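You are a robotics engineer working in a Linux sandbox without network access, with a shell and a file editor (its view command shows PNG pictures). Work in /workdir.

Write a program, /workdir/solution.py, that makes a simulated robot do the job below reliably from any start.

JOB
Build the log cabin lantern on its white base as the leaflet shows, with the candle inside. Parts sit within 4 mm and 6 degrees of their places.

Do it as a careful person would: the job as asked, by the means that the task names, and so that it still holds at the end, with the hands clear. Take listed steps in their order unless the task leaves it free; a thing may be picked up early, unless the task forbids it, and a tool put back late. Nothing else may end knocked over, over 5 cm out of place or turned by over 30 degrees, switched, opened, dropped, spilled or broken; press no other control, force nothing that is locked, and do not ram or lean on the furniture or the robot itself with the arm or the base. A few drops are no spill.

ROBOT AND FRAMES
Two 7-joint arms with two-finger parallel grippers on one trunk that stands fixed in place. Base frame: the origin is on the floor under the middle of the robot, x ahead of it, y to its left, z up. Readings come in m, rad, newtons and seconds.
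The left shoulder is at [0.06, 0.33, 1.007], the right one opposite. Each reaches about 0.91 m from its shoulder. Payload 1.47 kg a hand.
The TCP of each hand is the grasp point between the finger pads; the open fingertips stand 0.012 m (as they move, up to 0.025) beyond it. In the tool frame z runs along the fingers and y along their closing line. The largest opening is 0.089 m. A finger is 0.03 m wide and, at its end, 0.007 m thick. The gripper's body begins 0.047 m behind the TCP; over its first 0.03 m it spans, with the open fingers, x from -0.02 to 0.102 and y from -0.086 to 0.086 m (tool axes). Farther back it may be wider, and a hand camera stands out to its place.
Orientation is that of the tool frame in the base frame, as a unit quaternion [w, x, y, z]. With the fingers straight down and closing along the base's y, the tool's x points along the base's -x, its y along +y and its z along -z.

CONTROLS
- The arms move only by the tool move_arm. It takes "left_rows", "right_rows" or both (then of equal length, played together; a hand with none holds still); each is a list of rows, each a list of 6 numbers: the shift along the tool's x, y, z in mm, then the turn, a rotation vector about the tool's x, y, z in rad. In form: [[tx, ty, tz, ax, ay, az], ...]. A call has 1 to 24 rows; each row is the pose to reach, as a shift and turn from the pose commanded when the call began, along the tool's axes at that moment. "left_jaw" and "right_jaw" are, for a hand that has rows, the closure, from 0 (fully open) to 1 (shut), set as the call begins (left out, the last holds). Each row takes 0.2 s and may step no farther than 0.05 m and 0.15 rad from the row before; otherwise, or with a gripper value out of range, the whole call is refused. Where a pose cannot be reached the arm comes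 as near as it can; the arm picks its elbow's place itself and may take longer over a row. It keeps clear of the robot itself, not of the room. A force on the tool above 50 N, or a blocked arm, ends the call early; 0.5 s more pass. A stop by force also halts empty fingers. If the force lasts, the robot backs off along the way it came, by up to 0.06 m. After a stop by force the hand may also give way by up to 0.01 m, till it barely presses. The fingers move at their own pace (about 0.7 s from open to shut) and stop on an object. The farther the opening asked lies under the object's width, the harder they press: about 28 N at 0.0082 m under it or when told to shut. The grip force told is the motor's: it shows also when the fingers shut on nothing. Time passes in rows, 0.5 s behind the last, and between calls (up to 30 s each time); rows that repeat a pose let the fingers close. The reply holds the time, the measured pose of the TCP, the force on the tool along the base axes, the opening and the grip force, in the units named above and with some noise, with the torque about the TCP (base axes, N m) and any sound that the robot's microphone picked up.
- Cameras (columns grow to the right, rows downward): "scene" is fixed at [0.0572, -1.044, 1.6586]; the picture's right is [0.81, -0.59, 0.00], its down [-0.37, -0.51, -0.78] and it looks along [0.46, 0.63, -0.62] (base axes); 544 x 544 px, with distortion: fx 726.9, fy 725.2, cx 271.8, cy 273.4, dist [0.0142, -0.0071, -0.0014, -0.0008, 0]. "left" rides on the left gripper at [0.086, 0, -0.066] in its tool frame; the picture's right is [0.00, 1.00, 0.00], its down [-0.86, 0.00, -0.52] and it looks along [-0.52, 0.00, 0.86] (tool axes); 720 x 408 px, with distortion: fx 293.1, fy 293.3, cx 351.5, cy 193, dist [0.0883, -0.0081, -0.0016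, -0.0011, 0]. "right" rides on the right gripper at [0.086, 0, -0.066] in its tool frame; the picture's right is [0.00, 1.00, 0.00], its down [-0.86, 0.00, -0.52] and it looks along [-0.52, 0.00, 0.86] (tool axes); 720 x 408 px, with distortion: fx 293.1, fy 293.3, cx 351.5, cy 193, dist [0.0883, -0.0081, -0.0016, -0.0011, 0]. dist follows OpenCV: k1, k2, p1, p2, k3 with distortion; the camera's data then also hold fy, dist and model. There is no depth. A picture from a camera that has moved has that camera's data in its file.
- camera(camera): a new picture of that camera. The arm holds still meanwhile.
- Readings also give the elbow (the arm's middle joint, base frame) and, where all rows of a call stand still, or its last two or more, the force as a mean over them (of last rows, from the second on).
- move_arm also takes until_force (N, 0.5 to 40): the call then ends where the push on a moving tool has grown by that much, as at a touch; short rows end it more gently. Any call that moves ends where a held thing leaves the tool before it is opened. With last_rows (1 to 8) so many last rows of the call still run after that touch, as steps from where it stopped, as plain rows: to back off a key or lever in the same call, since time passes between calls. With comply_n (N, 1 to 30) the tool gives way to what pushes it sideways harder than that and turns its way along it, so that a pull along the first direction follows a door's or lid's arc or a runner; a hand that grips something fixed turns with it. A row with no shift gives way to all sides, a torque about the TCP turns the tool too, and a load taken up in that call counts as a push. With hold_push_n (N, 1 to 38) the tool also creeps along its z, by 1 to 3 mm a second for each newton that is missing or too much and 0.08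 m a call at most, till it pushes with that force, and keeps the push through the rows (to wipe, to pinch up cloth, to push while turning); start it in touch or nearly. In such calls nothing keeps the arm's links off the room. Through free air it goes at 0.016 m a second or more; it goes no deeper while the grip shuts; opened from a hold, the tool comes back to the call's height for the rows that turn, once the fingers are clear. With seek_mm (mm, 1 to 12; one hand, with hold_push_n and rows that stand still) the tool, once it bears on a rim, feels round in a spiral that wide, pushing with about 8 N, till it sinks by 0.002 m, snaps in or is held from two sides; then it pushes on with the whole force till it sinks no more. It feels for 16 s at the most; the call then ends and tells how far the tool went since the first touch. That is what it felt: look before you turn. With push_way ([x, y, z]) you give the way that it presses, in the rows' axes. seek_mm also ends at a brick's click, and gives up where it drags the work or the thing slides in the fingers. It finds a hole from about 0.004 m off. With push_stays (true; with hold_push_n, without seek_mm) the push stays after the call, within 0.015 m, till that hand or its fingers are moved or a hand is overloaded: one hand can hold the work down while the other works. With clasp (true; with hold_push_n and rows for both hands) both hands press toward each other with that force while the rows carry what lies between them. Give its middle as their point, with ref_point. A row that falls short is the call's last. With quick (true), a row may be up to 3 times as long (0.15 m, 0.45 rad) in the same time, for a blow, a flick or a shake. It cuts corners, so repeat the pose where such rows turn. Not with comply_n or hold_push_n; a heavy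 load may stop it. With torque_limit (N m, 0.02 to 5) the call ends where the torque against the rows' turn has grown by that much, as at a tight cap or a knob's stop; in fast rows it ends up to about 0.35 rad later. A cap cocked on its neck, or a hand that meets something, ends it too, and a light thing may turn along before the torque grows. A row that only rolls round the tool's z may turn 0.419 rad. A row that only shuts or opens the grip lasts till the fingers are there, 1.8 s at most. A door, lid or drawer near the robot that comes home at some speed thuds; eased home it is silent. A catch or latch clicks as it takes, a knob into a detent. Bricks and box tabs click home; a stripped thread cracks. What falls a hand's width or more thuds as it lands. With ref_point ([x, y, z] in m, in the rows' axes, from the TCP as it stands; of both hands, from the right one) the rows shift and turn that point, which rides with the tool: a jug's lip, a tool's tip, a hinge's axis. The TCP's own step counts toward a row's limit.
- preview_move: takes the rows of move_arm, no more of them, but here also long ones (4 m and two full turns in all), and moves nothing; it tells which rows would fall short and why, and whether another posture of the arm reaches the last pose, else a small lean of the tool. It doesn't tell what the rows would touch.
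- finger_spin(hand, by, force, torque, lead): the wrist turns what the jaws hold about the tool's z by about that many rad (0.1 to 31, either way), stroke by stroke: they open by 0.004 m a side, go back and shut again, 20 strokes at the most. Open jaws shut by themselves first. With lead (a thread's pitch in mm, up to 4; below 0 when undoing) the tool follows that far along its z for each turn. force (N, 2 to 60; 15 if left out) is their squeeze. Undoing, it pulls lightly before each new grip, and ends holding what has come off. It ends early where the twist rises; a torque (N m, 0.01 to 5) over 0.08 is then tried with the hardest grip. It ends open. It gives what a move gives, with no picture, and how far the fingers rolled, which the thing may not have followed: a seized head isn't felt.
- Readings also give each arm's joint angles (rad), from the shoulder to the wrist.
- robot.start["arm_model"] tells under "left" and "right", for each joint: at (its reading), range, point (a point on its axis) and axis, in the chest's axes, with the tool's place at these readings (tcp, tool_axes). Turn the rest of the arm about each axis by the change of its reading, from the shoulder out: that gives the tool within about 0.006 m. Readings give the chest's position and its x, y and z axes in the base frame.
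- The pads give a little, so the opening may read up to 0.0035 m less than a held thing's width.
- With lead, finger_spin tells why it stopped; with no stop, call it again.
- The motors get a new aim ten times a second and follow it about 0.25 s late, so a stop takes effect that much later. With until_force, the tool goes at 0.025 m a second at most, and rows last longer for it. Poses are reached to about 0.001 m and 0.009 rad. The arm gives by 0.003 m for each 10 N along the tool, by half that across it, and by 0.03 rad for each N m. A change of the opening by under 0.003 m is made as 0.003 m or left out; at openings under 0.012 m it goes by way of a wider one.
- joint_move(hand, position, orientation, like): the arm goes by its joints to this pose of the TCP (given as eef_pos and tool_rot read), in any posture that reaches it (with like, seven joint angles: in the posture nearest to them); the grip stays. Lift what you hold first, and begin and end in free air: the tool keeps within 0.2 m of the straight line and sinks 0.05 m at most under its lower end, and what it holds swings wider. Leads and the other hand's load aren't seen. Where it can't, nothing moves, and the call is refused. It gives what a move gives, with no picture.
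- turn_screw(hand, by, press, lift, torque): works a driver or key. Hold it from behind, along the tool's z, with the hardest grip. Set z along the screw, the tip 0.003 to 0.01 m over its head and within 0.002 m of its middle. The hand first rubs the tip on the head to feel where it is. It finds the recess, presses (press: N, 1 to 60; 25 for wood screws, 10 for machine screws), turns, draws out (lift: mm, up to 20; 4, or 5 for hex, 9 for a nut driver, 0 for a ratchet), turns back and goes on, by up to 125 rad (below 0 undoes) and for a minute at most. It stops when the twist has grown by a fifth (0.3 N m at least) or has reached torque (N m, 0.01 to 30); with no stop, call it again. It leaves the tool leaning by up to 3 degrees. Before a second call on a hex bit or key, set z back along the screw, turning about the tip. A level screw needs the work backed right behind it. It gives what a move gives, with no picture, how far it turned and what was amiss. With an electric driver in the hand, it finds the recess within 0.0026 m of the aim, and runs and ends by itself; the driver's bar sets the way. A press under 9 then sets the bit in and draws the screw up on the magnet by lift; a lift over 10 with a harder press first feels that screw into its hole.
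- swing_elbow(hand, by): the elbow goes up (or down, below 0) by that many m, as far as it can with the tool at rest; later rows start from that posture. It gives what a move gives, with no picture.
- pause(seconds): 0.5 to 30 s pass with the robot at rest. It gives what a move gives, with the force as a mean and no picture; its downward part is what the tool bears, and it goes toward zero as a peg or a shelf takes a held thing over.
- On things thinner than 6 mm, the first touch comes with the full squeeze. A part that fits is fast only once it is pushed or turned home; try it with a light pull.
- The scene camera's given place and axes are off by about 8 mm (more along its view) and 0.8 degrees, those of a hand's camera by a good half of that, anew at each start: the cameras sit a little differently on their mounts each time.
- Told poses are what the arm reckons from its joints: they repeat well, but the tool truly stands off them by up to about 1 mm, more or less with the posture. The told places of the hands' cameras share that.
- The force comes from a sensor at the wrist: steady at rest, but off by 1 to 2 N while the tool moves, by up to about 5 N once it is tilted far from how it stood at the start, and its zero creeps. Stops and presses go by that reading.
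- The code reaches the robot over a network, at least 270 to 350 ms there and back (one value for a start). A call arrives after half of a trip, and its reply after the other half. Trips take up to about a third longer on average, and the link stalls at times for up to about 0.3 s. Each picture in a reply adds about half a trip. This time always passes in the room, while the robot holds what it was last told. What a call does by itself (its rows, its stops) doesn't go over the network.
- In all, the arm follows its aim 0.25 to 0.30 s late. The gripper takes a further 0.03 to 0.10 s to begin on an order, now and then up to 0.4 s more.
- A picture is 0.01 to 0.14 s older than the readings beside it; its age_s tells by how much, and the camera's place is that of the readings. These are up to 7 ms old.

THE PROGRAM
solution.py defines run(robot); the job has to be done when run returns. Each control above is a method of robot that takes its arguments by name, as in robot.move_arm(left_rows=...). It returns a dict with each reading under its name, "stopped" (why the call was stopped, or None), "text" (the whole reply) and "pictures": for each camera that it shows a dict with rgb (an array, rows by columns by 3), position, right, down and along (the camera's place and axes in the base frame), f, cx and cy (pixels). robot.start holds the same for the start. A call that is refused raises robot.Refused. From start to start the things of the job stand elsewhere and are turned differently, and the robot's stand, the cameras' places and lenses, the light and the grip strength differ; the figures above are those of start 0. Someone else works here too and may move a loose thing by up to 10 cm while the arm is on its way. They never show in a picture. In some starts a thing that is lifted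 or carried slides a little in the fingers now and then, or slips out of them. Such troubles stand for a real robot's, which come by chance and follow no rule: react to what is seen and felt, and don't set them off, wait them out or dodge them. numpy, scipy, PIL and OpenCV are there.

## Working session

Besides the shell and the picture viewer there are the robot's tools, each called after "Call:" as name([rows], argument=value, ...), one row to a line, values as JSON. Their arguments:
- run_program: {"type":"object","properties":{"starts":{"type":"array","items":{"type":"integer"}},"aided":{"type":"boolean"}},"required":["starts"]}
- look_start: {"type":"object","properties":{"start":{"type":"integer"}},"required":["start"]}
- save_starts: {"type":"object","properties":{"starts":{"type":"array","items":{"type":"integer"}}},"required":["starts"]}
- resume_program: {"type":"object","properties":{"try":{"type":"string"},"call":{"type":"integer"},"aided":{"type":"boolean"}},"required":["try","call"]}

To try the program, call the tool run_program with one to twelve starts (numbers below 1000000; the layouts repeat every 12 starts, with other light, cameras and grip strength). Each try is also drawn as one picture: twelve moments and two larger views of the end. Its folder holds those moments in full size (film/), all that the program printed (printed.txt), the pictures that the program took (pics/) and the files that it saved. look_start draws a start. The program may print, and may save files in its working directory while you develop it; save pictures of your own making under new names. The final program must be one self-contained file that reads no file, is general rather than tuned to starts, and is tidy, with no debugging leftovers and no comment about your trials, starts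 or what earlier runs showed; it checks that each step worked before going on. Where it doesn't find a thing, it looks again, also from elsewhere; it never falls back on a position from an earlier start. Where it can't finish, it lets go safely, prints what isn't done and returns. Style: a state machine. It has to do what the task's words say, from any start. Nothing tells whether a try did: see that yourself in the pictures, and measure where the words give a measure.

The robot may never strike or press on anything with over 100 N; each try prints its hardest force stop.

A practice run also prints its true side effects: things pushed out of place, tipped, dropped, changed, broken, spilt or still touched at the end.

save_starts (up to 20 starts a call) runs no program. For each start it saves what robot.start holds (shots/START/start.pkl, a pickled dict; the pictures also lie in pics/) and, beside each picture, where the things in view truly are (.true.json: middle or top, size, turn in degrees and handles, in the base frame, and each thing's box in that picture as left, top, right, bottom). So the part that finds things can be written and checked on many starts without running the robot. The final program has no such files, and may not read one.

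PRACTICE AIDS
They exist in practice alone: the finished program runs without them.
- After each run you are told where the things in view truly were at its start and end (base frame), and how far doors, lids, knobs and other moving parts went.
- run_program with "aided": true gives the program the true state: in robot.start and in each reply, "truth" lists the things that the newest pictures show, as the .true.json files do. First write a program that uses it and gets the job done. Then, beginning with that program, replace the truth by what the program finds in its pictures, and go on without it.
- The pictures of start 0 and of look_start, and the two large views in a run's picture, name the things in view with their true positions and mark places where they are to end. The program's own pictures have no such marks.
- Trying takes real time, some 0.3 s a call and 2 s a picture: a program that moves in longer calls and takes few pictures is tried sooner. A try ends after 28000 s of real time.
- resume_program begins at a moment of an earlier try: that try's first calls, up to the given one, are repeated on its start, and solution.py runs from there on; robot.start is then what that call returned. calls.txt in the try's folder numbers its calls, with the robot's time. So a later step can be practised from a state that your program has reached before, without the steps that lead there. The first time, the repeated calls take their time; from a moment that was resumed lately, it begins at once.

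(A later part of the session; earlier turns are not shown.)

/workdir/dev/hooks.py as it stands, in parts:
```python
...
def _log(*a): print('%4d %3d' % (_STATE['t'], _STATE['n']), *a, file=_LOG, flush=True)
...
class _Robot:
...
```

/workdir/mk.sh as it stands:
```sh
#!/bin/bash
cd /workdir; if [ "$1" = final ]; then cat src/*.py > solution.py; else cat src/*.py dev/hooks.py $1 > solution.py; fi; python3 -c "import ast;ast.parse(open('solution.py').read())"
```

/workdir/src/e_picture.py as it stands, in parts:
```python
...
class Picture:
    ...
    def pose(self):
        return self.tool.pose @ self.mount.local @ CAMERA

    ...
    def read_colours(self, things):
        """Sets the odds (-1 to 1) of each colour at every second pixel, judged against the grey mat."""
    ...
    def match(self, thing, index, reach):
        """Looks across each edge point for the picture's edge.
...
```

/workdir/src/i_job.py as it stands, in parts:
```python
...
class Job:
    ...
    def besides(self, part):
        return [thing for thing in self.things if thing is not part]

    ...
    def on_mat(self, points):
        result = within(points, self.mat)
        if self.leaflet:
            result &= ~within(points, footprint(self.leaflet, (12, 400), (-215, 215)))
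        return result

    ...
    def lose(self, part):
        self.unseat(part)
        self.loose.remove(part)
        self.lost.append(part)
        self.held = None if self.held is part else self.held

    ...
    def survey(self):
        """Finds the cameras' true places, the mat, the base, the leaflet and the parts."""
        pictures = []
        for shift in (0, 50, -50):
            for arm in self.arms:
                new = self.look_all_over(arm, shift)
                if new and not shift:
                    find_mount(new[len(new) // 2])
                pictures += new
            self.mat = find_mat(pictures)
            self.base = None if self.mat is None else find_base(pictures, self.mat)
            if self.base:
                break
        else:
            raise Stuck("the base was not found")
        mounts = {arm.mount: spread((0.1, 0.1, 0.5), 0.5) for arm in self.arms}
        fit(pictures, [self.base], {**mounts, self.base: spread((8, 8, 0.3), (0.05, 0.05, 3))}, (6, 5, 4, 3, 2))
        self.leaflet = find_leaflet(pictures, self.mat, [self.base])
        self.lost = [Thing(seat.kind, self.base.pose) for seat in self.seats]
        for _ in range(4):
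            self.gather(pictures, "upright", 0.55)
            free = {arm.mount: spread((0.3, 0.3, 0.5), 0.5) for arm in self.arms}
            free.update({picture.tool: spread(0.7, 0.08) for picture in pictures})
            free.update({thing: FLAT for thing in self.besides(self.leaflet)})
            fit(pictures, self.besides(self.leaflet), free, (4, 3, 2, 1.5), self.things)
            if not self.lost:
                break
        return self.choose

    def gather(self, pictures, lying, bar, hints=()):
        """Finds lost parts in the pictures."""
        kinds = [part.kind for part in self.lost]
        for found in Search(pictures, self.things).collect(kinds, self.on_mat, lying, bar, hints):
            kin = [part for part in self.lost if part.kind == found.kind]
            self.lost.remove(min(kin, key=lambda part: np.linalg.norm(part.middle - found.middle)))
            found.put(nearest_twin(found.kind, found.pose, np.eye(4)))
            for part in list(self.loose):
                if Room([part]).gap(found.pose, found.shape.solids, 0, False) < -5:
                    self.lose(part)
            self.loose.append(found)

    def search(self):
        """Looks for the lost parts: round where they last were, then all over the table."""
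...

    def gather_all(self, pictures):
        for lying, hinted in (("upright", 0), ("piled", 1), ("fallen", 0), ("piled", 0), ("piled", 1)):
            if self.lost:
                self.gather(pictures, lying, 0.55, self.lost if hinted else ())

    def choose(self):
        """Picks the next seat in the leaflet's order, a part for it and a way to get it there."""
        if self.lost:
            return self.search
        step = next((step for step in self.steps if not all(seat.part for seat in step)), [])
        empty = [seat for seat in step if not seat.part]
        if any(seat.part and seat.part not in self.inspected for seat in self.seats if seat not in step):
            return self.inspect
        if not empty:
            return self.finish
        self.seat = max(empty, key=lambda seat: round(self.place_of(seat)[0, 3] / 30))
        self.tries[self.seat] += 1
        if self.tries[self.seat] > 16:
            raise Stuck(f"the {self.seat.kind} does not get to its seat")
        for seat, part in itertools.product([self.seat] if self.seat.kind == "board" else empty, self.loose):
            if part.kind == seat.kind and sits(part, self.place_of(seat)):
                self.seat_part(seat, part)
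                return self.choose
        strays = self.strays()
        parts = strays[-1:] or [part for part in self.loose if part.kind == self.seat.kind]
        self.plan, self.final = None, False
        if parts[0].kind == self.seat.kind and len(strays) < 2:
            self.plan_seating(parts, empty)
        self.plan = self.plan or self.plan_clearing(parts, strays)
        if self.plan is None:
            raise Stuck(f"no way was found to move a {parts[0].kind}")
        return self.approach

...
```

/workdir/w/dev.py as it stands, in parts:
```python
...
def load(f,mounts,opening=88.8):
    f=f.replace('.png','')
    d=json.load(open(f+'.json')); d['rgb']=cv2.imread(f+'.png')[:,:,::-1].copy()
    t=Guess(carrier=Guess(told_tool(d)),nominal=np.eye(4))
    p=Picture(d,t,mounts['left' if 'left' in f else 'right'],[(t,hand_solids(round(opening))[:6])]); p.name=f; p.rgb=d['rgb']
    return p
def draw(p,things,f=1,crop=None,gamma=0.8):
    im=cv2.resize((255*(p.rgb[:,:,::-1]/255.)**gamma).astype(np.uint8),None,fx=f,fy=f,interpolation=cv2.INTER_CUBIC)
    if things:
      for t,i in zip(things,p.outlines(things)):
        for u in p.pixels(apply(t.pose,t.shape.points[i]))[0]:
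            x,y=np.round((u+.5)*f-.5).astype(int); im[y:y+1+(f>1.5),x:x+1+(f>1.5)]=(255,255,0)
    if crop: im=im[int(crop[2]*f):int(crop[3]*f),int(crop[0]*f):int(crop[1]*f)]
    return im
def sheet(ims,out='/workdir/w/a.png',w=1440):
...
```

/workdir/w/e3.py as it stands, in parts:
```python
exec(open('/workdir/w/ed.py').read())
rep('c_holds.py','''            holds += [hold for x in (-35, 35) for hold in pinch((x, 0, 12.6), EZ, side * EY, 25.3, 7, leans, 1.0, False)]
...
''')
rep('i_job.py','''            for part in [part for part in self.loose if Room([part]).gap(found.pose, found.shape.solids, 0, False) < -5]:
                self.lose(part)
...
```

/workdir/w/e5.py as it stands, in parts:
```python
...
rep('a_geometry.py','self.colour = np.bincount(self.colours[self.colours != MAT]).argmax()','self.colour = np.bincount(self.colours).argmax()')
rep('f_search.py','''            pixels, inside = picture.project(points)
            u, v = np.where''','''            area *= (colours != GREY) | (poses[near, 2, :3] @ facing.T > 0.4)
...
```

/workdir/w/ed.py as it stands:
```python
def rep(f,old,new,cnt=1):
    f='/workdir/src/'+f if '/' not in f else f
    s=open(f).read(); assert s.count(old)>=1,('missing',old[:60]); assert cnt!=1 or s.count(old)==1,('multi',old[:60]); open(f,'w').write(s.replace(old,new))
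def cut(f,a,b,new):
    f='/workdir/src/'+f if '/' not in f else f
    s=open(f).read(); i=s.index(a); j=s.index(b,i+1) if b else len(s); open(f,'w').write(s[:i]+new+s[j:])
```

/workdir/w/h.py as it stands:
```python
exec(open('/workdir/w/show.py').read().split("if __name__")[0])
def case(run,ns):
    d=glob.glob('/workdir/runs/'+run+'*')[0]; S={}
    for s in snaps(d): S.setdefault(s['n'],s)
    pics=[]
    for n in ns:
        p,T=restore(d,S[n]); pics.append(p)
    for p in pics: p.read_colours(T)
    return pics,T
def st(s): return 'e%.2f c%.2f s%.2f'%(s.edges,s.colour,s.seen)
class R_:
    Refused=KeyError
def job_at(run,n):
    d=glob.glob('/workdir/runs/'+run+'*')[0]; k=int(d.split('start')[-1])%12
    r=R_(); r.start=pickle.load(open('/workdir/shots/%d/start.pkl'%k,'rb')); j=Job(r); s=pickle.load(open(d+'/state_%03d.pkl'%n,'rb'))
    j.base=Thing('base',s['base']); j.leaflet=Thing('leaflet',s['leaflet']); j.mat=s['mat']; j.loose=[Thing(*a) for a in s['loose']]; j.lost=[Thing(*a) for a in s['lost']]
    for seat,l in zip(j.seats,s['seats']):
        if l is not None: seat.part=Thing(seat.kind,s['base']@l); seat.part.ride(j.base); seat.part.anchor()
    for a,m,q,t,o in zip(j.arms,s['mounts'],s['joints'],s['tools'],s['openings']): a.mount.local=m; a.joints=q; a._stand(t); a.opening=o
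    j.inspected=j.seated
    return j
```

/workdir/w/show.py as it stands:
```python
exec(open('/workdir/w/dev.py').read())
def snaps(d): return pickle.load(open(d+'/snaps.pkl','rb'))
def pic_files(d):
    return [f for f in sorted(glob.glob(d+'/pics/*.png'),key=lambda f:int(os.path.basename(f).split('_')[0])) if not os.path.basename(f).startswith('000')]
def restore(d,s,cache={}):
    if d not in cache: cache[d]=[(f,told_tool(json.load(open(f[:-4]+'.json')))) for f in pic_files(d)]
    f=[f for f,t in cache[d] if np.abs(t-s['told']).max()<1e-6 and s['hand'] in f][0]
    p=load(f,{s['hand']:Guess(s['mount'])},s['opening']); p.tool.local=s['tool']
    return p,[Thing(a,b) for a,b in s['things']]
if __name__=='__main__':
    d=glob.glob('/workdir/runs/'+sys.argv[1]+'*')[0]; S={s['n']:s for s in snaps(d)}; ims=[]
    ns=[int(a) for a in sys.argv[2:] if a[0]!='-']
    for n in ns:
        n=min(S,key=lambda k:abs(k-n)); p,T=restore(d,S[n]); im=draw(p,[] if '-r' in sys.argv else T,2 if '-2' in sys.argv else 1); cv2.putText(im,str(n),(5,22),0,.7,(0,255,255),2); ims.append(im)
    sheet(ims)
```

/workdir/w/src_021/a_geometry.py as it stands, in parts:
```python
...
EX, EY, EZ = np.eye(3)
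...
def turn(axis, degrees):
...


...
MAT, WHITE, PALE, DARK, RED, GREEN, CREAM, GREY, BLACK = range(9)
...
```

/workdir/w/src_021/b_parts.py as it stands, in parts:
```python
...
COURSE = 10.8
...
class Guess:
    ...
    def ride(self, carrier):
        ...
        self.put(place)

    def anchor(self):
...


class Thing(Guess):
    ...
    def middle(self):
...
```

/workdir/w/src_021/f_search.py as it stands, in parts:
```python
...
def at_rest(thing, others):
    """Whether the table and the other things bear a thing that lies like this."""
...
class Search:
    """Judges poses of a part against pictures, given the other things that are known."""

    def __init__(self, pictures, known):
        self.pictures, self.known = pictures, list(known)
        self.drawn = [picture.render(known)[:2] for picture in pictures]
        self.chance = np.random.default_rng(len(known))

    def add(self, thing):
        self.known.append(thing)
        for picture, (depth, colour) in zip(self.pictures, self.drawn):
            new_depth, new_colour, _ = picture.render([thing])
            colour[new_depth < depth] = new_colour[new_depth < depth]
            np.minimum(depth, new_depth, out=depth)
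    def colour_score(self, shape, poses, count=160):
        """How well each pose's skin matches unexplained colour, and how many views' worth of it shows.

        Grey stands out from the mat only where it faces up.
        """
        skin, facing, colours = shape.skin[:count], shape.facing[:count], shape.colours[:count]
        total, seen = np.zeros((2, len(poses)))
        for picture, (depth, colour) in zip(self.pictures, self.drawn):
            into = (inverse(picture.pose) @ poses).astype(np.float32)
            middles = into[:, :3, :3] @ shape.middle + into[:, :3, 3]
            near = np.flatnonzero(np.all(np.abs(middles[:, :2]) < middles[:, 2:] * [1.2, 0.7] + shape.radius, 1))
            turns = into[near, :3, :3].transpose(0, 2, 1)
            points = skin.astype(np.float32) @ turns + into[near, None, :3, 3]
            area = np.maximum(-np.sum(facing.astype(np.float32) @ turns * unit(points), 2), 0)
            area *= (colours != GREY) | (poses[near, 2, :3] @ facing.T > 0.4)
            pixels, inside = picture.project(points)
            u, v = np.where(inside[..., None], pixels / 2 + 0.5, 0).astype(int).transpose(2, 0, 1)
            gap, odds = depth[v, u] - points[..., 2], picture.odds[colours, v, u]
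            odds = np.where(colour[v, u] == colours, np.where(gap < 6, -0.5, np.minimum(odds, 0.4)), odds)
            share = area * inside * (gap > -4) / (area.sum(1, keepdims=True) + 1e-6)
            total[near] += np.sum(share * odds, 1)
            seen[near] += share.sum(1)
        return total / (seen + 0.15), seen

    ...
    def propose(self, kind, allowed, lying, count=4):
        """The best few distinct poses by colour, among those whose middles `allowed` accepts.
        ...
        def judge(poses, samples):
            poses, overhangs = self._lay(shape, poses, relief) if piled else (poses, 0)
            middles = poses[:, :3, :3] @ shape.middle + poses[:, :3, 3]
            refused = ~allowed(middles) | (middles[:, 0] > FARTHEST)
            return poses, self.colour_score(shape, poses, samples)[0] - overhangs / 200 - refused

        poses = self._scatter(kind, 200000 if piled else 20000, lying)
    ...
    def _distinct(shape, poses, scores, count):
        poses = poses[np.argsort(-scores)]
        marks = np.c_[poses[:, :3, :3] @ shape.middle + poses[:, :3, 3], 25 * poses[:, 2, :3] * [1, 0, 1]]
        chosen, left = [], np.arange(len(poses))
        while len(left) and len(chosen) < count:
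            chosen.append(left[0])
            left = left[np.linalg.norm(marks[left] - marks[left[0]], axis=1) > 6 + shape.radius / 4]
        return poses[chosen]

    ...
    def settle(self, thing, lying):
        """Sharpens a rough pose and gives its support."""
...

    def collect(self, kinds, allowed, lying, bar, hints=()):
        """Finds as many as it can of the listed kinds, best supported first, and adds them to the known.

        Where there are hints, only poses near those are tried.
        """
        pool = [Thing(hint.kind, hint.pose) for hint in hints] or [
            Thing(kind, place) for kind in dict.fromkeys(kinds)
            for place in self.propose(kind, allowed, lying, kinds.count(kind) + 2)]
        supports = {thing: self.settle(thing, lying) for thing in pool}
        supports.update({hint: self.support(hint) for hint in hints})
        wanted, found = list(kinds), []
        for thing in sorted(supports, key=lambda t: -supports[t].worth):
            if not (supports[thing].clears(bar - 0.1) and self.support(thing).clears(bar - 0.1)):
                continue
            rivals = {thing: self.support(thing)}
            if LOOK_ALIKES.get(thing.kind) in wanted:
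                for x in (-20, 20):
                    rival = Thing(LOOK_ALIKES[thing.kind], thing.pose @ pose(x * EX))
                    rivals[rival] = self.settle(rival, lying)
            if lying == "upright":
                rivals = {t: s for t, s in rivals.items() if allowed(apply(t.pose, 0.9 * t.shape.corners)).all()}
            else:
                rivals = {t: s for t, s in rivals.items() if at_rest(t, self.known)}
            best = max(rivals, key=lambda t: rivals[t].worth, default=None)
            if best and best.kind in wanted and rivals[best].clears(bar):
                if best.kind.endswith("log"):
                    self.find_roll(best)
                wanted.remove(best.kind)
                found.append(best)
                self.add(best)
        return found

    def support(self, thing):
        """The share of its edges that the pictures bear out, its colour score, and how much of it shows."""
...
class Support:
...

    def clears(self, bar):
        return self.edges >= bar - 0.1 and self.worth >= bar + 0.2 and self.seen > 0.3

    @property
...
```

View /workdir/w/b.png

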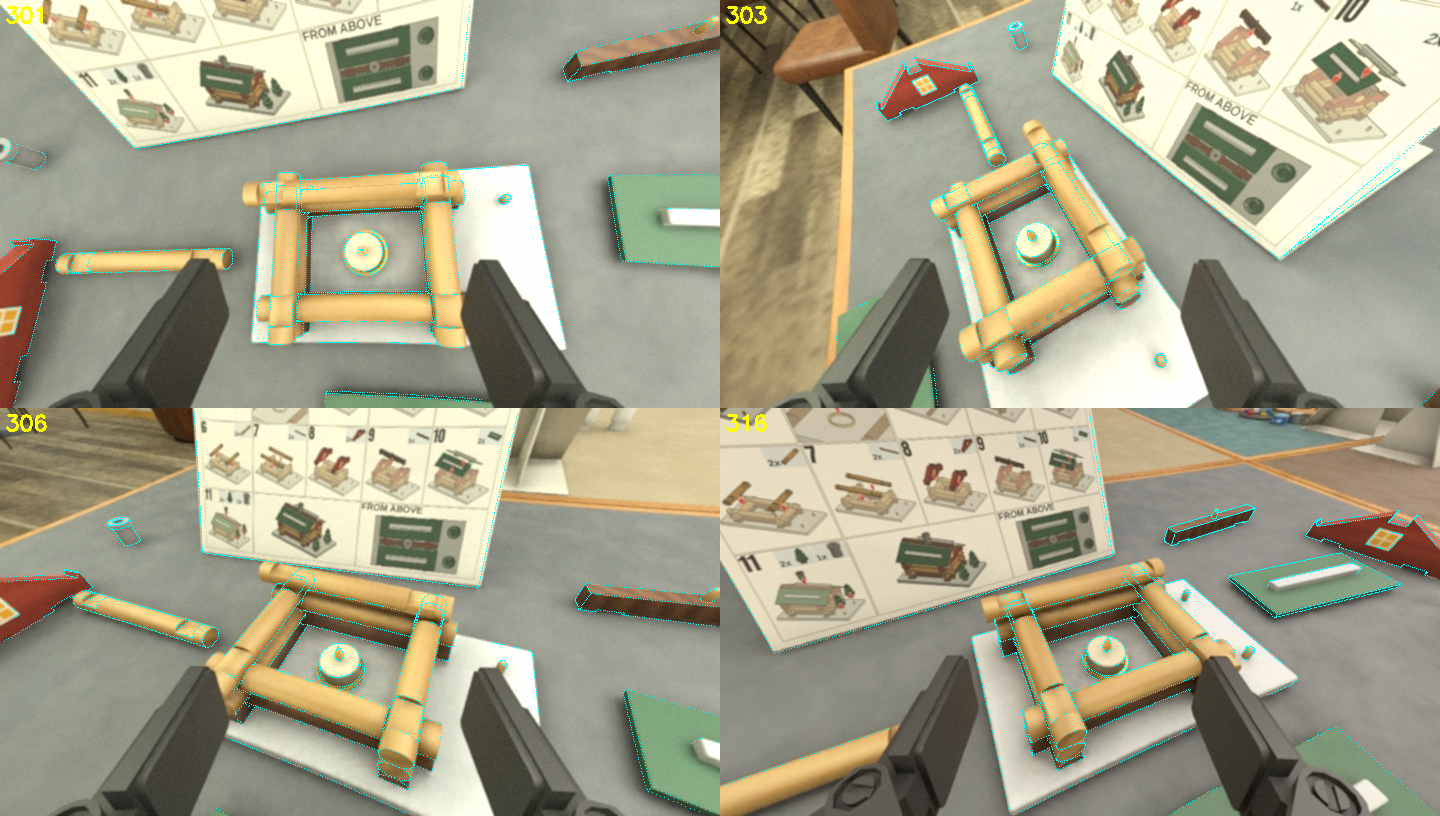

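View /workdir/w/a.png

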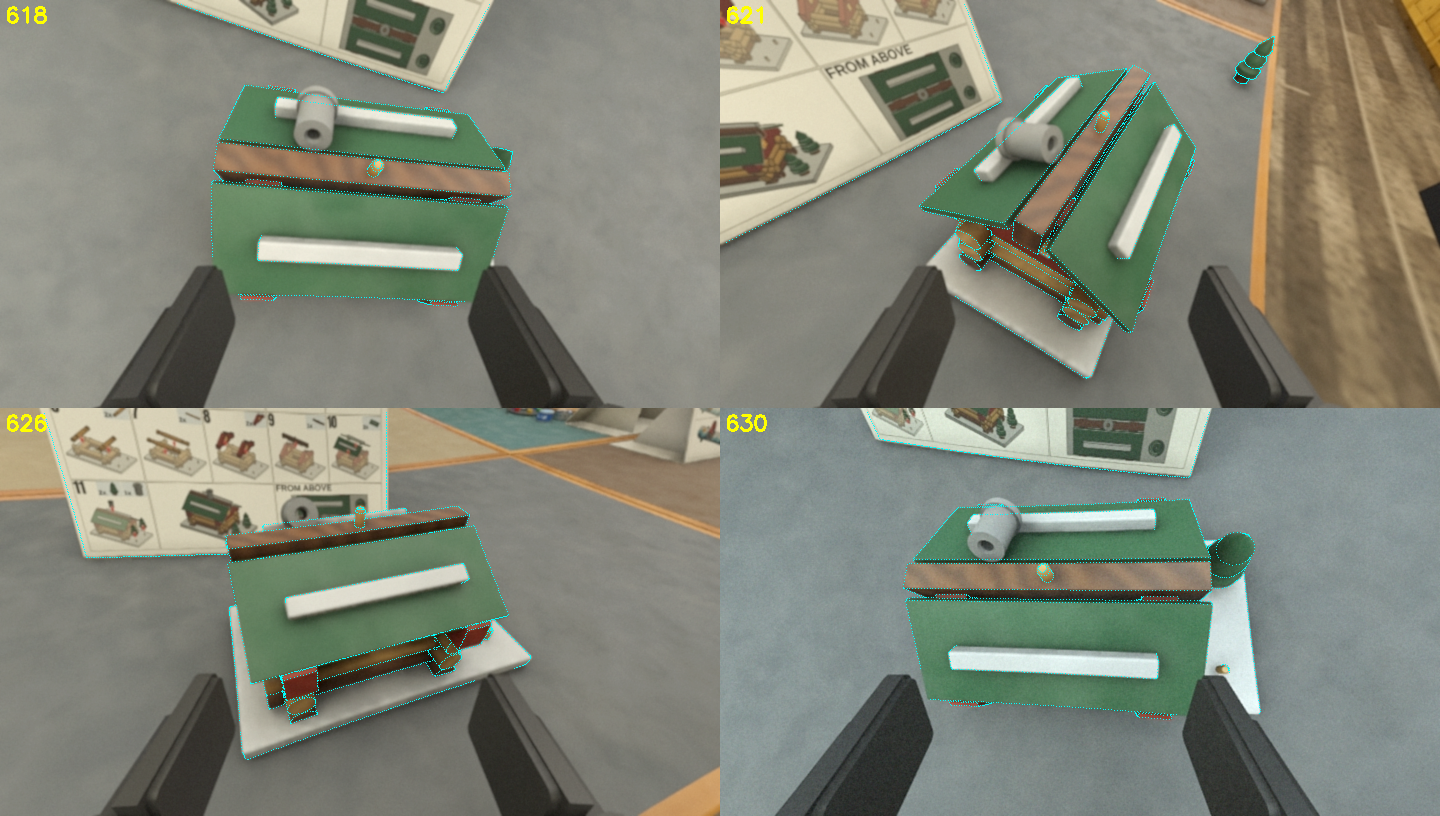

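```bash
cd /workdir && cat w/dev.py | head -40; cat > w/t40.py <<'EOF'
exec(open('/workdir/w/h.py').read())
import time
pics,T=case('022_start0',[301,303,306,311,313,316])
S=Search(pics,T)
t=Thing('pale log',pose((761,-13,816))@turn(EZ,-89)@pose((0,0,-COURSE)))
print('truth',st(S.support(t)),st(S.settle(t,'piled')),t.middle,t.pose[2,:3],at_rest(t,T))
t0=time.time()
for p in S.propose('pale log',lambda p:np.ones(len(p),bool),'piled',4):
    u=Thing('pale log',p); print(u.middle,u.pose[:3,0],st(S.support(u)),st(S.settle(u,'piled')),u.middle,u.pose[2,:3],at_rest(u,T))
print(time.time()-t0)
pics,T=case('022_start3',[618,621,626,630,633,638])
S=Search(pics,T)
for p in S.propose('chimney',lambda p:np.ones(len(p),bool),'piled',4):
    u=Thing('chimney',p); print(u.middle,u.pose[:3,2],st(S.support(u)),st(S.settle(u,'piled')),u.middle,u.pose[2,:3],at_rest(u,T))
ims=[cv2.cvtColor(cv2.resize(np.uint8(127+127*p.odds[GREY]),None,fx=2,fy=2),cv2.COLOR_GRAY2BGR) for p in pics[:4]]
sheet(ims)
EOF
./mk.sh final; OMP_NUM_THREADS=1 python3 w/t40.py
```

```text
import json,glob,os,pickle,time,re,sys
for f in sorted(glob.glob('/workdir/src/*.py')): exec(compile(open(f).read(),f,'exec'))
np.set_printoptions(precision=2,suppress=True,linewidth=170,legacy='1.25')
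def load(f,mounts,opening=88.8):
    f=f.replace('.png','')
    d=json.load(open(f+'.json')); d['rgb']=cv2.imread(f+'.png')[:,:,::-1].copy()
    t=Guess(carrier=Guess(told_tool(d)),nominal=np.eye(4))
    p=Picture(d,t,mounts['left' if 'left' in f else 'right'],[(t,hand_solids(round(opening))[:6])]); p.name=f; p.rgb=d['rgb']
    return p
def draw(p,things,f=1,crop=None,gamma=0.8):
    im=cv2.resize((255*(p.rgb[:,:,::-1]/255.)**gamma).astype(np.uint8),None,fx=f,fy=f,interpolation=cv2.INTER_CUBIC)
    if things:
      for t,i in zip(things,p.outlines(things)):
        for u in p.pixels(apply(t.pose,t.shape.points[i]))[0]:
            x,y=np.round((u+.5)*f-.5).astype(int); im[y:y+1+(f>1.5),x:x+1+(f>1.5)]=(255,255,0)
    if crop: im=im[int(crop[2]*f):int(crop[3]*f),int(crop[0]*f):int(crop[1]*f)]
    return im
def sheet(ims,out='/workdir/w/a.png',w=1440):
    rows=[[]]
    for im in ims:
        if rows[-1] and sum(r.shape[1] for r in rows[-1])+im.shape[1]>w: rows.append([])
        rows[-1].append(im)
    R=[]
    for row in rows:
        o=np.zeros((max(r.shape[0] for r in row),w,3),np.uint8); x=0
        for r in row: o[:r.shape[0],x:x+r.shape[1]]=r[:,:w]; x+=r.shape[1]
        R.append(o)
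    cv2.imwrite(out,np.vstack(R))
NAMES={'cabin base':'base','battery candle':'candle','long dark log':'dark log','long pale log':'pale log','short log':'short log','gable':'gable','ridge beam':'ridge','roof board':'board'}
def P(x,y,yaw,z=740): return pose((x,y,z))@turn(EZ,yaw)
def truth(k):
    out=[]
    for f in sorted(glob.glob('/workdir/shots/%d/pics/*.true.json'%(k%12))):
        for t in json.load(open(f))['things']:
            if t['name'] not in NAMES: continue
            c=1000*np.array(t['centre'])
            if not any(np.hypot(*(o.pose[:2,3]-c[:2]))<3 for o in out): out.append(Thing(NAMES[t['name']],P(c[0],c[1],t['yaw'])))
    return out
def survey_pics(k):
    M={h:Guess(nominal=np.eye(4)) for h in('left','right')}
truth e0.35 c0.59 s6.00 e0.76 c0.60 s6.00 [761.99 -14.15 815.98] [0.   0.05 1.  ] True
[ 380.63 -241.08  752.4 ] [ 0.13 -0.99 -0.01] e0.06 c0.63 s0.98 e0.06 c0.63 s0.98 [ 381.77 -240.37  753.97] [-0.    0.23  0.97] True
[ 410.08 -478.03  752.78] [0.04 1.   0.02] e0.03 c0.65 s1.00 e0.07 c0.67 s1.00 [ 412.68 -477.66  747.94] [ 0.03 -0.66 -0.75] False
[ 416.59 -439.19  753.47] [ 0.03 -1.    0.03] e0.03 c0.66 s1.00 e0.09 c0.65 s1.00 [ 417.34 -438.75  751.97] [ 0.03 -0.15  0.99] True
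[ 325.19 -594.37  835.04] [-0.22  0.03 -0.97] e0.04 c0.64 s0.46 e0.05 c0.63 s0.47 [ 324.31 -592.94  832.15] [-0.97  0.22 -0.09] False
1.4203743934631348
[728.49 107.51 769.87] [1.   0.06 0.06] e0.05 c0.46 s1.66 e0.19 c0.57 s1.33 [727.63 100.44 765.74] [0.23 0.96 0.14] False
[709.67 108.66 769.91] [ 1.   -0.02  0.08] e0.03 c0.47 s1.68 e0.10 c0.56 s1.38 [710.82 101.53 763.02] [0.6  0.79 0.12] False
[720.09 108.1  776.11] [ 0.11  0.07 -0.99] e0.06 c0.46 s1.61 e0.19 c0.44 s1.22 [720.01 100.06 771.97] [ 0.03  0.15 -0.99] True
[748.05 107.5  770.78] [0.99 0.08 0.14] e0.06 c0.43 s1.66 e0.13 c0.51 s1.37 [744.7  101.09 763.51] [0.21 0.95 0.22] False
```

View /workdir/w/a.png

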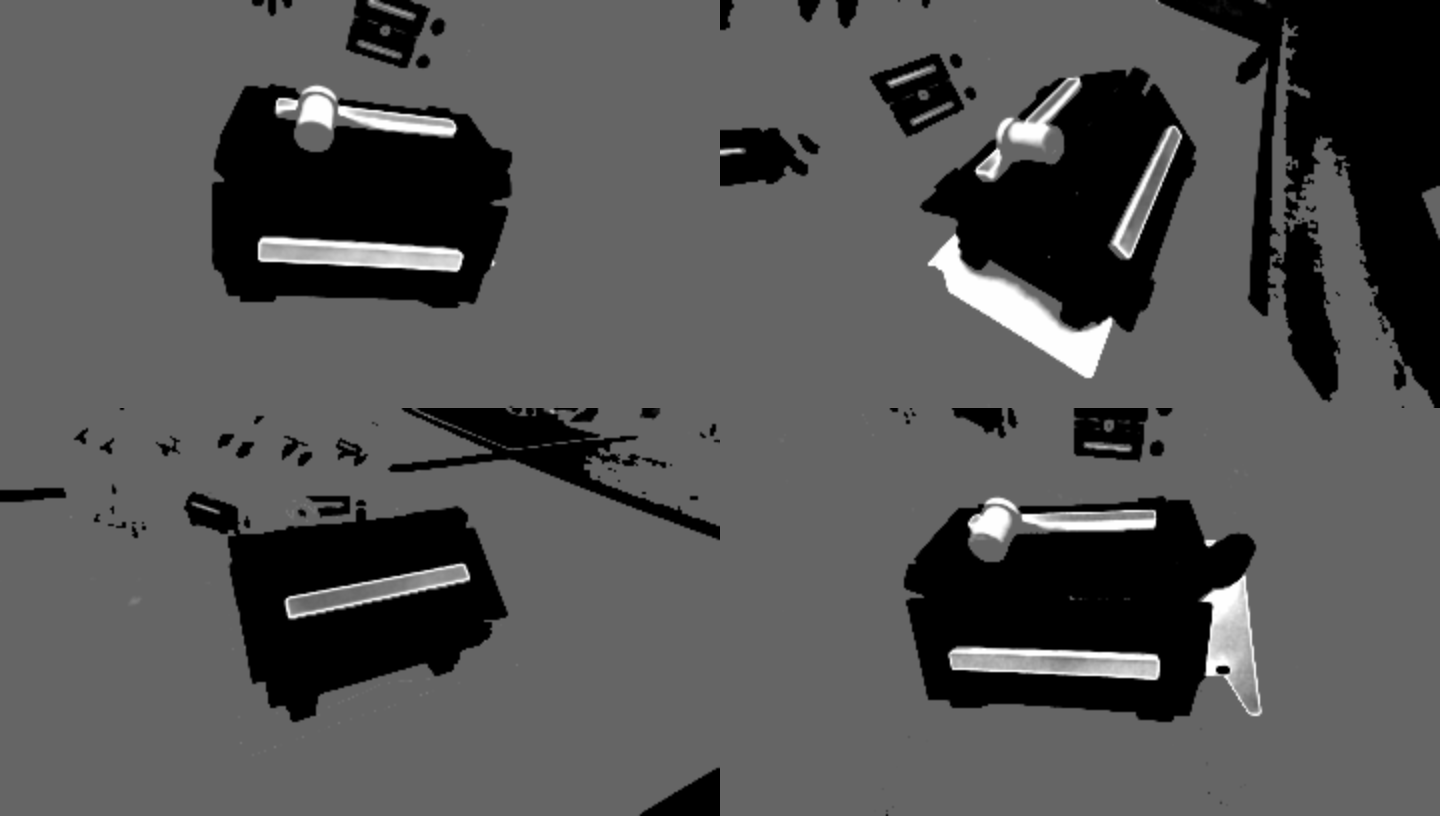

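```bash
cd /workdir && cat > w/t41.py <<'EOF'
exec(open('/workdir/w/h.py').read())
import ast
def cases():
    out=[]
    for d in sorted(glob.glob('/workdir/runs/02[2-9]_*')+glob.glob('/workdir/runs/03*')):
        if not os.path.exists(d+'/log.txt'): continue
        L=open(d+'/log.txt').read().split('\n'); lost={}; g=0
        for l in L:
            b=l[8:].strip()
            if b.startswith('survey'): g=1
            if b.startswith('lose'):
                m=re.match(r'lose (.*?) \[(.*?)\]',b); lost[m[1]]=np.array(m[2].split(),float)
            if g and b.startswith(('gather piled [(','gather fallen [(')):
                m=re.search(r"\('(.*?)', array\(\[(.*?)\]",b); out.append((os.path.basename(d),int(l.split()[1]),m[1],np.array(m[2].split(','),float),lost[m[1]]))
    return out
def setup(run,n,kind,mid,lost):
    d='/workdir/runs/'+run; S=snaps(d); i=max(k for k,s in enumerate(S) if s['n']==n); j=i
    while j>0 and S[j-1]['n']<S[j]['n'] and len(S[j-1]['things'])==len(S[i]['things']) and i-j<7 and np.allclose(S[j-1]['things'][0][1],S[i]['things'][0][1]): j-=1
    pics=[restore(d,s)[0] for s in S[j:i+1]]; T=restore(d,S[i])[1]
    T=[t for t in T if not(t.kind==kind and np.linalg.norm(t.middle-mid)<3)]
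    for p in pics: p.read_colours(T)
    f=max(int(x[-7:-4]) for x in glob.glob(d+'/state_*') if int(x[-7:-4])<=n)
    job=job_at(run,f); job.base,job.leaflet=T[:2]; job.loose=T[2:]
    for s in job.seats: s.part=None
    job.lost=[Thing(kind,pose(lost))]
    return job,pics
EXTRA=[('022_start0',316,'pale log',np.array([762,-14,816.]),(760.6,-12.3,859)),('022_start0',369,'pale log',np.array([762,-14,816.]),(760.6,-12.3,859)),
       ('022_start3',638,'chimney',np.array([745,33,888.]),(720,-2.6,957.9)),('022_start3',699,'chimney',np.array([745,33,888.]),(720,-2.6,957.9))]
if __name__=='__main__':
    C=EXTRA+cases(); sel=[int(a) for a in sys.argv[1:]] or range(len(C))
    for k in sel:
        if k>=len(C): break
        run,n,kind,mid,lost=C[k]; job,pics=setup(*C[k]); t0=time.time(); stages=[]
        g=job.gather; job.gather=lambda *a,**kw:(stages.append(1),g(*a,**kw))
        job.gather_all(pics)
        t=job.loose[-1]
        print(k,run,n,kind,len(pics),'MISSED' if job.lost else 'off %.1f %s %s'%(np.linalg.norm(t.middle-mid),t.middle if np.linalg.norm(t.middle-mid)>3 else '',st(Search(pics,job.besides(t)).support(t))),'stages',len(stages),'%.0fs'%(time.time()-t0),flush=True)
EOF
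export OMP_NUM_THREADS=1; (python3 w/t41.py $(seq 0 2 30) > w/o1.txt 2>&1 & python3 w/t41.py $(seq 1 2 31) > w/o2.txt 2>&1; wait); sort -n w/o1.txt w/o2.txt
```

```text
0 022_start0 316 pale log 6 MISSED stages 5 6s
1 022_start0 369 pale log 6 MISSED stages 5 6s
2 022_start3 638 chimney 6 MISSED stages 5 6s
3 022_start3 699 chimney 6 MISSED stages 5 6s
4 022_start0 136 short log 6 off 0.4  e0.74 c0.90 s6.00 stages 4 6s
5 022_start0 243 short log 6 off 0.1  e0.74 c0.73 s6.00 stages 4 7s
6 022_start1 48 candle 6 off 0.1  e0.77 c0.81 s6.00 stages 4 4s
7 022_start1 75 candle 6 off 0.0  e0.72 c0.82 s5.74 stages 4 5s
8 022_start1 141 dark log 6 off 0.1  e0.71 c0.74 s5.99 stages 4 5s
9 022_start1 163 dark log 6 off 0.0  e0.73 c0.71 s5.96 stages 4 5s
10 022_start1 196 short log 6 off 0.1  e0.75 c0.90 s5.99 stages 4 6s
11 022_start1 236 short log 6 off 0.1  e0.80 c0.94 s6.00 stages 4 5s
12 022_start1 370 short log 6 off 0.0  e0.76 c0.74 s6.00 stages 4 6s
13 022_start1 548 gable 8 off 0.0  e0.87 c0.77 s3.85 stages 4 5s
14 022_start2 64 candle 8 off 0.3  e0.79 c0.74 s3.61 stages 4 3s
15 022_start2 219 pale log 6 off 0.1  e0.75 c0.76 s6.00 stages 4 7s
16 022_start2 310 pale log 6 off 0.1  e0.70 c0.96 s5.57 stages 3 4s
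17 022_start3 109 dark log 8 off 0.2  e0.80 c0.59 s3.90 stages 4 6s
18 022_start3 186 short log 6 off 0.1  e0.75 c0.93 s5.99 stages 4 6s
19 022_start4 213 short log 6 off 0.1  e0.83 c0.79 s6.00 stages 4 6s
20 022_start4 373 ridge 8 MISSED stages 5 5s
21 022_start4 589 tree 3 off 0.0  e0.71 c0.77 s3.00 stages 3 1s
22 022_start5 89 dark log 6 off 0.0  e0.78 c0.77 s6.00 stages 4 6s
23 022_start5 154 short log 6 off 0.1  e0.69 c0.88 s6.00 stages 4 6s
24 022_start5 194 short log 6 off 0.1  e0.81 c0.92 s6.00 stages 4 6s
25 022_start5 262 pale log 6 off 0.1  e0.65 c0.91 s6.00 stages 4 6s
26 022_start5 318 pale log 6 off 0.1  e0.62 c0.91 s6.00 stages 4 7s
27 022_start5 347 pale log 6 off 0.1  e0.66 c0.92 s6.00 stages 4 8s
```

```bash
cd /workdir && python3 - <<'EOF'
import pickle
for r,a,b in (('022_start2',30,66),('022_start3',76,110),('022_start4',347,374),('022_start1',522,549)):
    S=pickle.load(open(f'/workdir/runs/{r}/snaps.pkl','rb')); print(r,[s['n'] for s in S if a<s['n']<b])
EOF
cat > w/e4.py <<'EOF'
exec(open('/workdir/w/ed.py').read())
rep('f_search.py','''        self.chance = np.random.default_rng(len(known))
''','')
rep('f_search.py','''    """Judges poses of a part against pictures, given the other things that are known."""

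''','''    """Judges poses of a part against pictures, given the other things that are known."""

    chance = np.random.default_rng(0)

''')
rep('f_search.py','''        Grey stands out from the mat only where it faces up.
''','''        Grey stands out from the mat only where it faces up, and shaded white looks like it.
''')
rep('f_search.py','''            odds = np.where(colour[v, u] == colours, np.where(gap < 6, -0.5, np.minimum(odds, 0.4)), odds)
''','''            explained = (colour[v, u] == colours) | ((colour[v, u] == WHITE) & (colours == GREY))
            odds = np.where(explained, np.where(gap < 6, -0.5, np.minimum(odds, 0.4)), odds)
''')
rep('f_search.py','''            return poses, self.colour_score(shape, poses, samples)[0] - overhangs / 200 - refused
''','''            scores, seen = self.colour_score(shape, poses, samples)
            return poses, scores * seen / (seen + 0.5 * piled + 1e-6) - overhangs / 200 - refused
''')
EOF
python3 w/e4.py; python3 - <<'EOF'
s=open('/workdir/w/t41.py').read()
s=s.replace("(720,-2.6,957.9))]","(720,-2.6,957.9)),\n ('022_start2',46,'candle',np.array([724.5,-28.8,773.2]),(724.7,-23.8,801)),('022_start3',91,'dark log',np.array([663,-4.1,772.5]),(673,-3.2,812.8)),('022_start4',354,'ridge',np.array([635.6,-274.6,748.6]),(689.5,-303.9,830.6)),('022_start1',529,'gable',np.array([819.5,-274.9,761.4]),(803,-326,860))]")
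s=s.replace("d='/workdir/runs/'+run; S=snaps(d);","d='/workdir/runs/'+run; S=snaps(d); n=min((s['n'] for s in S),key=lambda k:abs(k-n));")
open('/workdir/w/t41.py','w').write(s)
EOF
export OMP_NUM_THREADS=1; (python3 w/t41.py 0 2 4 6 24 > w/o1.txt 2>&1 & python3 w/t41.py 1 3 5 7 > w/o2.txt 2>&1; wait); sort -n w/o1.txt w/o2.txt
```

```text
022_start2 [34, 36, 39, 42, 44, 46, 48, 50, 52, 54, 57, 60, 62, 64, 48, 50, 52, 54, 57, 60, 62, 64]
022_start3 [79, 81, 83, 87, 89, 91, 94, 96, 98, 100, 103, 105, 107, 109, 94, 96, 98, 100, 103, 105, 107, 109]
022_start4 [350, 352, 354, 358, 360, 362, 364, 367, 369, 371, 373, 358, 360, 362, 364, 367, 369, 371, 373]
022_start1 [525, 527, 529, 533, 535, 537, 539, 542, 544, 546, 548, 533, 535, 537, 539, 542, 544, 546, 548]
0 022_start0 316 pale log 6 off 0.2  e0.76 c0.60 s6.00 stages 4 7s
1 022_start0 369 pale log 6 off 0.2  e0.75 c0.60 s6.00 stages 4 7s
2 022_start3 638 chimney 6 off 6.1 [749.82  33.16 884.31] e0.83 c0.06 s5.75 stages 4 6s
3 022_start3 699 chimney 6 off 6.2 [749.83  33.23 884.19] e0.82 c0.05 s5.74 stages 4 6s
4 022_start2 46 candle 6 off 0.6  e0.77 c0.81 s5.77 stages 4 5s
5 022_start3 91 dark log 6 off 0.5  e0.62 c0.67 s6.00 stages 4 6s
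6 022_start4 354 ridge 3 MISSED stages 5 3s
7 022_start1 529 gable 3 off 1.2  e0.83 c0.75 s3.00 stages 4 3s
24 022_start4 373 ridge 8 off 0.1  e0.60 c0.89 s3.02 stages 3 3s
```

```bash
cd /workdir && cat > w/t42.py <<'EOF'
exec(open('/workdir/w/t41.py').read().split("if __name__=='__main__':\n    C=")[0])
job,pics=setup(*EXTRA[6]); S=Search(pics,job.things)
T=restore('/workdir/runs/022_start4',snaps('/workdir/runs/022_start4')[[s['n'] for s in snaps('/workdir/runs/022_start4')].index(373)+8])[1]
t=[t for t in T if t.kind=='ridge'][0]; print(t.middle,st(S.support(t)),st(S.settle(t,'fallen')),t.middle,at_rest(t,job.things))
for k in range(2):
  for p in S.propose('ridge',job.on_mat,'fallen',3):
    u=Thing('ridge',p); print(u.middle,u.pose[:3,0],u.pose[2,:3],st(S.support(u)),st(S.settle(u,'fallen')),u.middle,u.pose[2,:3],at_rest(u,job.things))
sheet([draw(p,[t]) for p in pics[:2]])
EOF
OMP_NUM_THREADS=1 python3 w/t42.py
```

```text
[ 635.56 -274.57  748.56] e0.57 c0.89 s3.00 e0.58 c0.89 s3.00 [ 635.62 -274.24  748.51] True
[ 642.97 -271.52  759.65] [-0.39 -0.92  0.  ] [0. 0. 1.] e0.12 c0.78 s3.00 e0.17 c0.81 s3.00 [ 642.86 -271.97  757.57] [0.02 0.08 1.  ] False
[ 630.49 -302.48  759.65] [0.39 0.92 0.  ] [0. 0. 1.] e0.08 c0.64 s3.00 e0.10 c0.62 s3.00 [ 630.74 -304.25  761.31] [-0.   -0.02  1.  ] True
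[ 644.02 -256.47  749.  ] [-0.4  -0.92  0.  ] [0. 1. 0.] e0.09 c0.68 s2.99 e0.15 c0.72 s2.99 [ 641.39 -260.3   748.09] [ 0.    1.   -0.01] False
[ 642.12 -276.14  759.65] [-0.39 -0.92  0.  ] [0. 0. 1.] e0.16 c0.83 s3.00 e0.22 c0.83 s3.00 [ 641.61 -276.93  758.21] [0.   0.16 0.99] True
[519.92 573.57 759.8 ] [-0.93 -0.33 -0.14] [-0.14 -0.03 -0.99] e0.08 c0.51 s0.42 e0.09 c0.55 s0.41 [520.67 573.75 761.27] [-0.15 -0.08 -0.99] True
[ 657.35 -240.57  759.65] [-0.37 -0.93  0.  ] [0. 0. 1.] e0.08 c0.60 s2.93 e0.10 c0.60 s2.93 [ 656.37 -240.98  761.35] [0.01 0.05 1.  ] False
```

View /workdir/w/a.png

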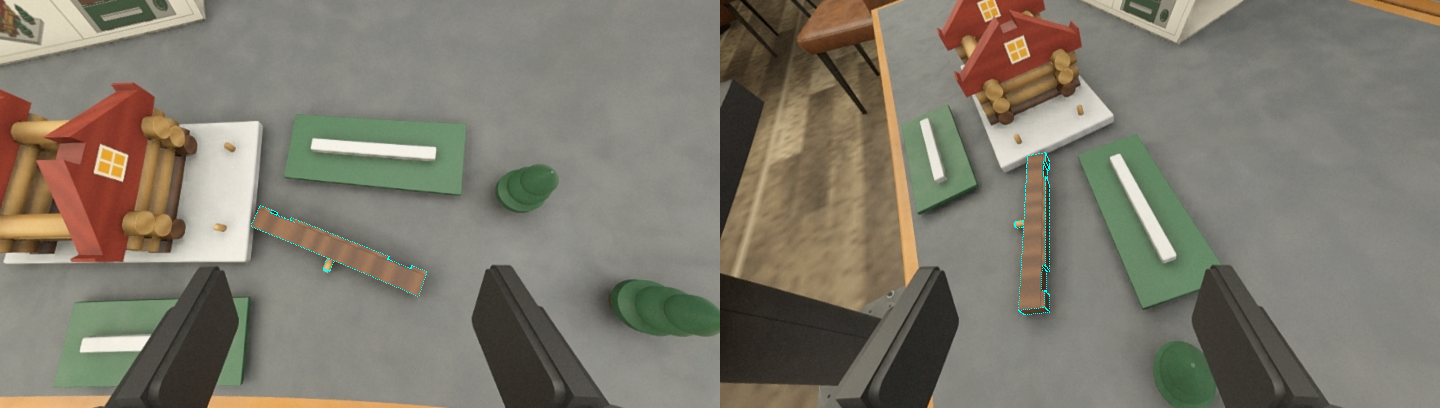

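```bash
cd /workdir && cat > w/e5.py <<'EOF'
exec(open('/workdir/w/ed.py').read())
rep('f_search.py','''25 * poses[:, 2, :3] * [1, 0, 1]]''','''25 * poses[:, :3, 2], 25 * poses[:, 2, 0]]''')
rep('f_search.py','''kinds.count(kind) + 2)]''','''kinds.count(kind) + (2 if lying == "upright" else 5))]''')
EOF
python3 w/e5.py; export OMP_NUM_THREADS=1; (python3 w/t41.py 6 6 6 $(seq 0 2 34) > w/o1.txt 2>&1 & python3 w/t41.py 24 24 24 $(seq 1 2 35) > w/o2.txt 2>&1; wait); sort -n w/o1.txt w/o2.txt | cut -c1-100
```

```text
0 022_start0 316 pale log 6 off 0.1  e0.76 c0.60 s6.00 stages 4 8s
1 022_start0 369 pale log 6 off 0.2  e0.75 c0.60 s6.00 stages 4 7s
2 022_start3 638 chimney 6 off 6.1 [749.87  33.23 884.26] e0.84 c0.05 s5.76 stages 4 7s
3 022_start3 699 chimney 6 off 6.2 [749.87  33.21 884.13] e0.82 c0.05 s5.73 stages 4 7s
4 022_start2 46 candle 6 off 0.4  e0.78 c0.82 s5.76 stages 4 6s
5 022_start3 91 dark log 6 off 0.5  e0.63 c0.67 s6.00 stages 4 7s
6 022_start4 354 ridge 3 off 0.3  e0.57 c0.89 s3.00 stages 3 2s
6 022_start4 354 ridge 3 off 0.3  e0.57 c0.89 s3.00 stages 4 4s
6 022_start4 354 ridge 3 off 0.3  e0.58 c0.89 s3.00 stages 3 2s
6 022_start4 354 ridge 3 off 0.3  e0.58 c0.89 s3.00 stages 3 2s
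7 022_start1 529 gable 3 MISSED stages 5 4s
8 022_start0 136 short log 6 off 0.1  e0.74 c0.90 s6.00 stages 4 8s
9 022_start0 243 short log 6 off 0.0  e0.74 c0.73 s6.00 stages 4 8s
10 022_start1 48 candle 6 off 0.0  e0.79 c0.80 s6.00 stages 4 6s
11 022_start1 75 candle 6 off 0.2  e0.71 c0.82 s5.75 stages 4 7s
12 022_start1 141 dark log 6 off 0.0  e0.71 c0.73 s5.99 stages 4 7s
13 022_start1 163 dark log 6 off 0.0  e0.74 c0.71 s5.96 stages 4 7s
14 022_start1 196 short log 6 off 0.1  e0.75 c0.90 s5.99 stages 4 8s
15 022_start1 236 short log 6 off 0.1  e0.80 c0.94 s6.00 stages 4 7s
16 022_start1 370 short log 6 off 0.1  e0.77 c0.74 s6.00 stages 4 9s
17 022_start1 548 gable 8 off 0.4  e0.85 c0.77 s3.85 stages 4 7s
18 022_start2 64 candle 8 off 0.0  e0.79 c0.76 s3.58 stages 4 5s
19 022_start2 219 pale log 6 off 0.1  e0.75 c0.76 s6.00 stages 4 8s
20 022_start2 310 pale log 6 off 0.2  e0.73 c0.96 s5.57 stages 3 4s
21 022_start3 109 dark log 8 off 0.2  e0.80 c0.60 s3.90 stages 4 8s
22 022_start3 186 short log 6 off 0.0  e0.75 c0.93 s5.99 stages 4 8s
23 022_start4 213 short log 6 off 0.1  e0.82 c0.79 s6.00 stages 4 8s
24 022_start4 373 ridge 8 off 0.1  e0.61 c0.88 s3.02 stages 3 3s
24 022_start4 373 ridge 8 off 0.1  e0.61 c0.88 s3.02 stages 3 3s
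24 022_start4 373 ridge 8 off 0.1  e0.61 c0.89 s3.02 stages 3 3s
24 022_start4 373 ridge 8 off 0.1  e0.61 c0.89 s3.02 stages 3 3s
25 022_start4 589 tree 3 off 0.1  e0.70 c0.77 s3.00 stages 3 2s
26 022_start5 89 dark log 6 off 0.1  e0.78 c0.77 s6.00 stages 4 8s
27 022_start5 154 short log 6 off 0.1  e0.71 c0.88 s6.00 stages 4 8s
28 022_start5 194 short log 6 off 0.1  e0.81 c0.91 s6.00 stages 4 7s
29 022_start5 262 pale log 6 off 0.0  e0.65 c0.91 s6.00 stages 4 8s
30 022_start5 318 pale log 6 off 0.2  e0.62 c0.91 s6.00 stages 4 9s
31 022_start5 347 pale log 6 off 0.1  e0.65 c0.92 s6.00 stages 4 9s
```

```bash
cd /workdir && cat > w/e6.py <<'EOF'
exec(open('/workdir/w/ed.py').read())
rep('i_job.py','''            self.gather(pictures, "upright", 0.55)
''','''            self.gather(pictures, "upright", self.on_mat)
''')
rep('i_job.py','''    def gather(self, pictures, lying, bar, hints=()):
''','''    def gather(self, pictures, lying, allowed, hints=()):
''')
rep('i_job.py','''.collect(kinds, self.on_mat, lying, bar, hints):''','''.collect(kinds, allowed, lying, hints):''')
cut('i_job.py','''    def gather_all(self''','''    def choose(self)''','''    def gather_all(self, pictures):
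        """Seeks the lost parts in all the ways that they can lie, most closely where they last were."""
        def near(points):
            spans = [np.linalg.norm((points - part.middle)[..., :2], axis=-1) for part in self.lost]
            return self.on_mat(points) & (np.min(spans, axis=0) < 140)

        for lying, allowed, hints in (("upright", self.on_mat, ()), ("piled", near, self.lost),
                                      ("fallen", self.on_mat, ()), ("piled", near, ()),
                                      ("piled", self.on_mat, ()), ("piled", near, self.lost)):
            if self.lost:
                self.gather(pictures, lying, allowed, hints)

''')
rep('f_search.py','''    def collect(self, kinds, allowed, lying, bar, hints=()):''','''    def collect(self, kinds, allowed, lying, hints=()):''')
rep('f_search.py','''            if not (supports[thing].clears(bar - 0.1) and self.support(thing).clears(bar - 0.1)):''','''            if not (supports[thing].convinces(0.1) and self.support(thing).convinces(0.1)):''')
rep('f_search.py','''rivals[best].clears(bar):''','''rivals[best].convinces():''')
rep('f_search.py','''    def clears(self, bar):
        return self.edges >= bar - 0.1 and self.worth >= bar + 0.2 and self.seen > 0.3
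''','''    def convinces(self, grace=0.0):
        return self.edges + grace >= 0.45 and self.worth + grace >= 0.75 and self.seen > 0.3
''')
EOF
python3 w/e6.py; grep -n "clears" src/*.py dev/*.py
cat > dev/resume.py <<'EOF'
def run(robot):
    import glob
    R, N, LOSE = RESUME
    d = '/workdir/runs/' + R; f = max(int(x[-7:-4]) for x in glob.glob(d + '/state_*') if int(x[-7:-4]) <= N)
    s = _pk.load(open(d + '/state_%03d.pkl' % f, 'rb')); r = _Robot(robot)
    r.start = {**_pk.load(open('/workdir/shots/%d/start.pkl' % (int(R.split('start')[-1]) % 12), 'rb')), **robot.start}
    j = Job(r); _STATE['n'] = N
    j.base = Thing('base', s['base']); j.leaflet = Thing('leaflet', s['leaflet']); j.mat = s['mat']; j.loose = [Thing(*a) for a in s['loose']]; j.lost = [Thing(*a) for a in s['lost']]
    for seat, l in zip(j.seats, s['seats']):
        if l is not None: seat.part = Thing(seat.kind, s['base'] @ l); seat.part.ride(j.base); seat.part.anchor()
    for a, m in zip(j.arms, s['mounts']): a.mount.local = a.mount.nominal = m
    j.inspected = j.seated
    if LOSE:
        kind, was, now = LOSE
        part = min((t for t in j.loose if t.kind == kind), key=lambda t: np.linalg.norm(t.middle[:2] - was)); j.lose(part); part.local[:3, 3] = now
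    j.plan = type('P', (), dict(arm=j.arms[0]))
    j.survey = j.choose
    try: j.run()
    except Exception: _log(_tb.format_exc()); print(_tb.format_exc()[-600:])
EOF
grep "plan chimney" runs/022_start3/log.txt | tail -1 | cut -c1-100; sed "s/RESUME/('022_start3',615,('chimney',(800,400),(720,-3,958)))/" dev/resume.py > w/r.py; ./mk.sh w/r.py; sed -n 612,620p runs/022_start3/calls.txt | cut -c1-100
```

```text
1352 602   plan chimney [740.3 380.9 739.9] final [714.4  -5.5 887. ] left z [ 2. -2. -9.] [ 2. -2. 
612 1374.6 s joint_move
613 1376.0 s move_arm
614 1377.2 s move_arm
615 1378.6 s move_arm
616 1381.6 s joint_move
617 1383.2 s move_arm
618 1383.5 s camera
619 1388.7 s joint_move
620 1389.8 s joint_move
```

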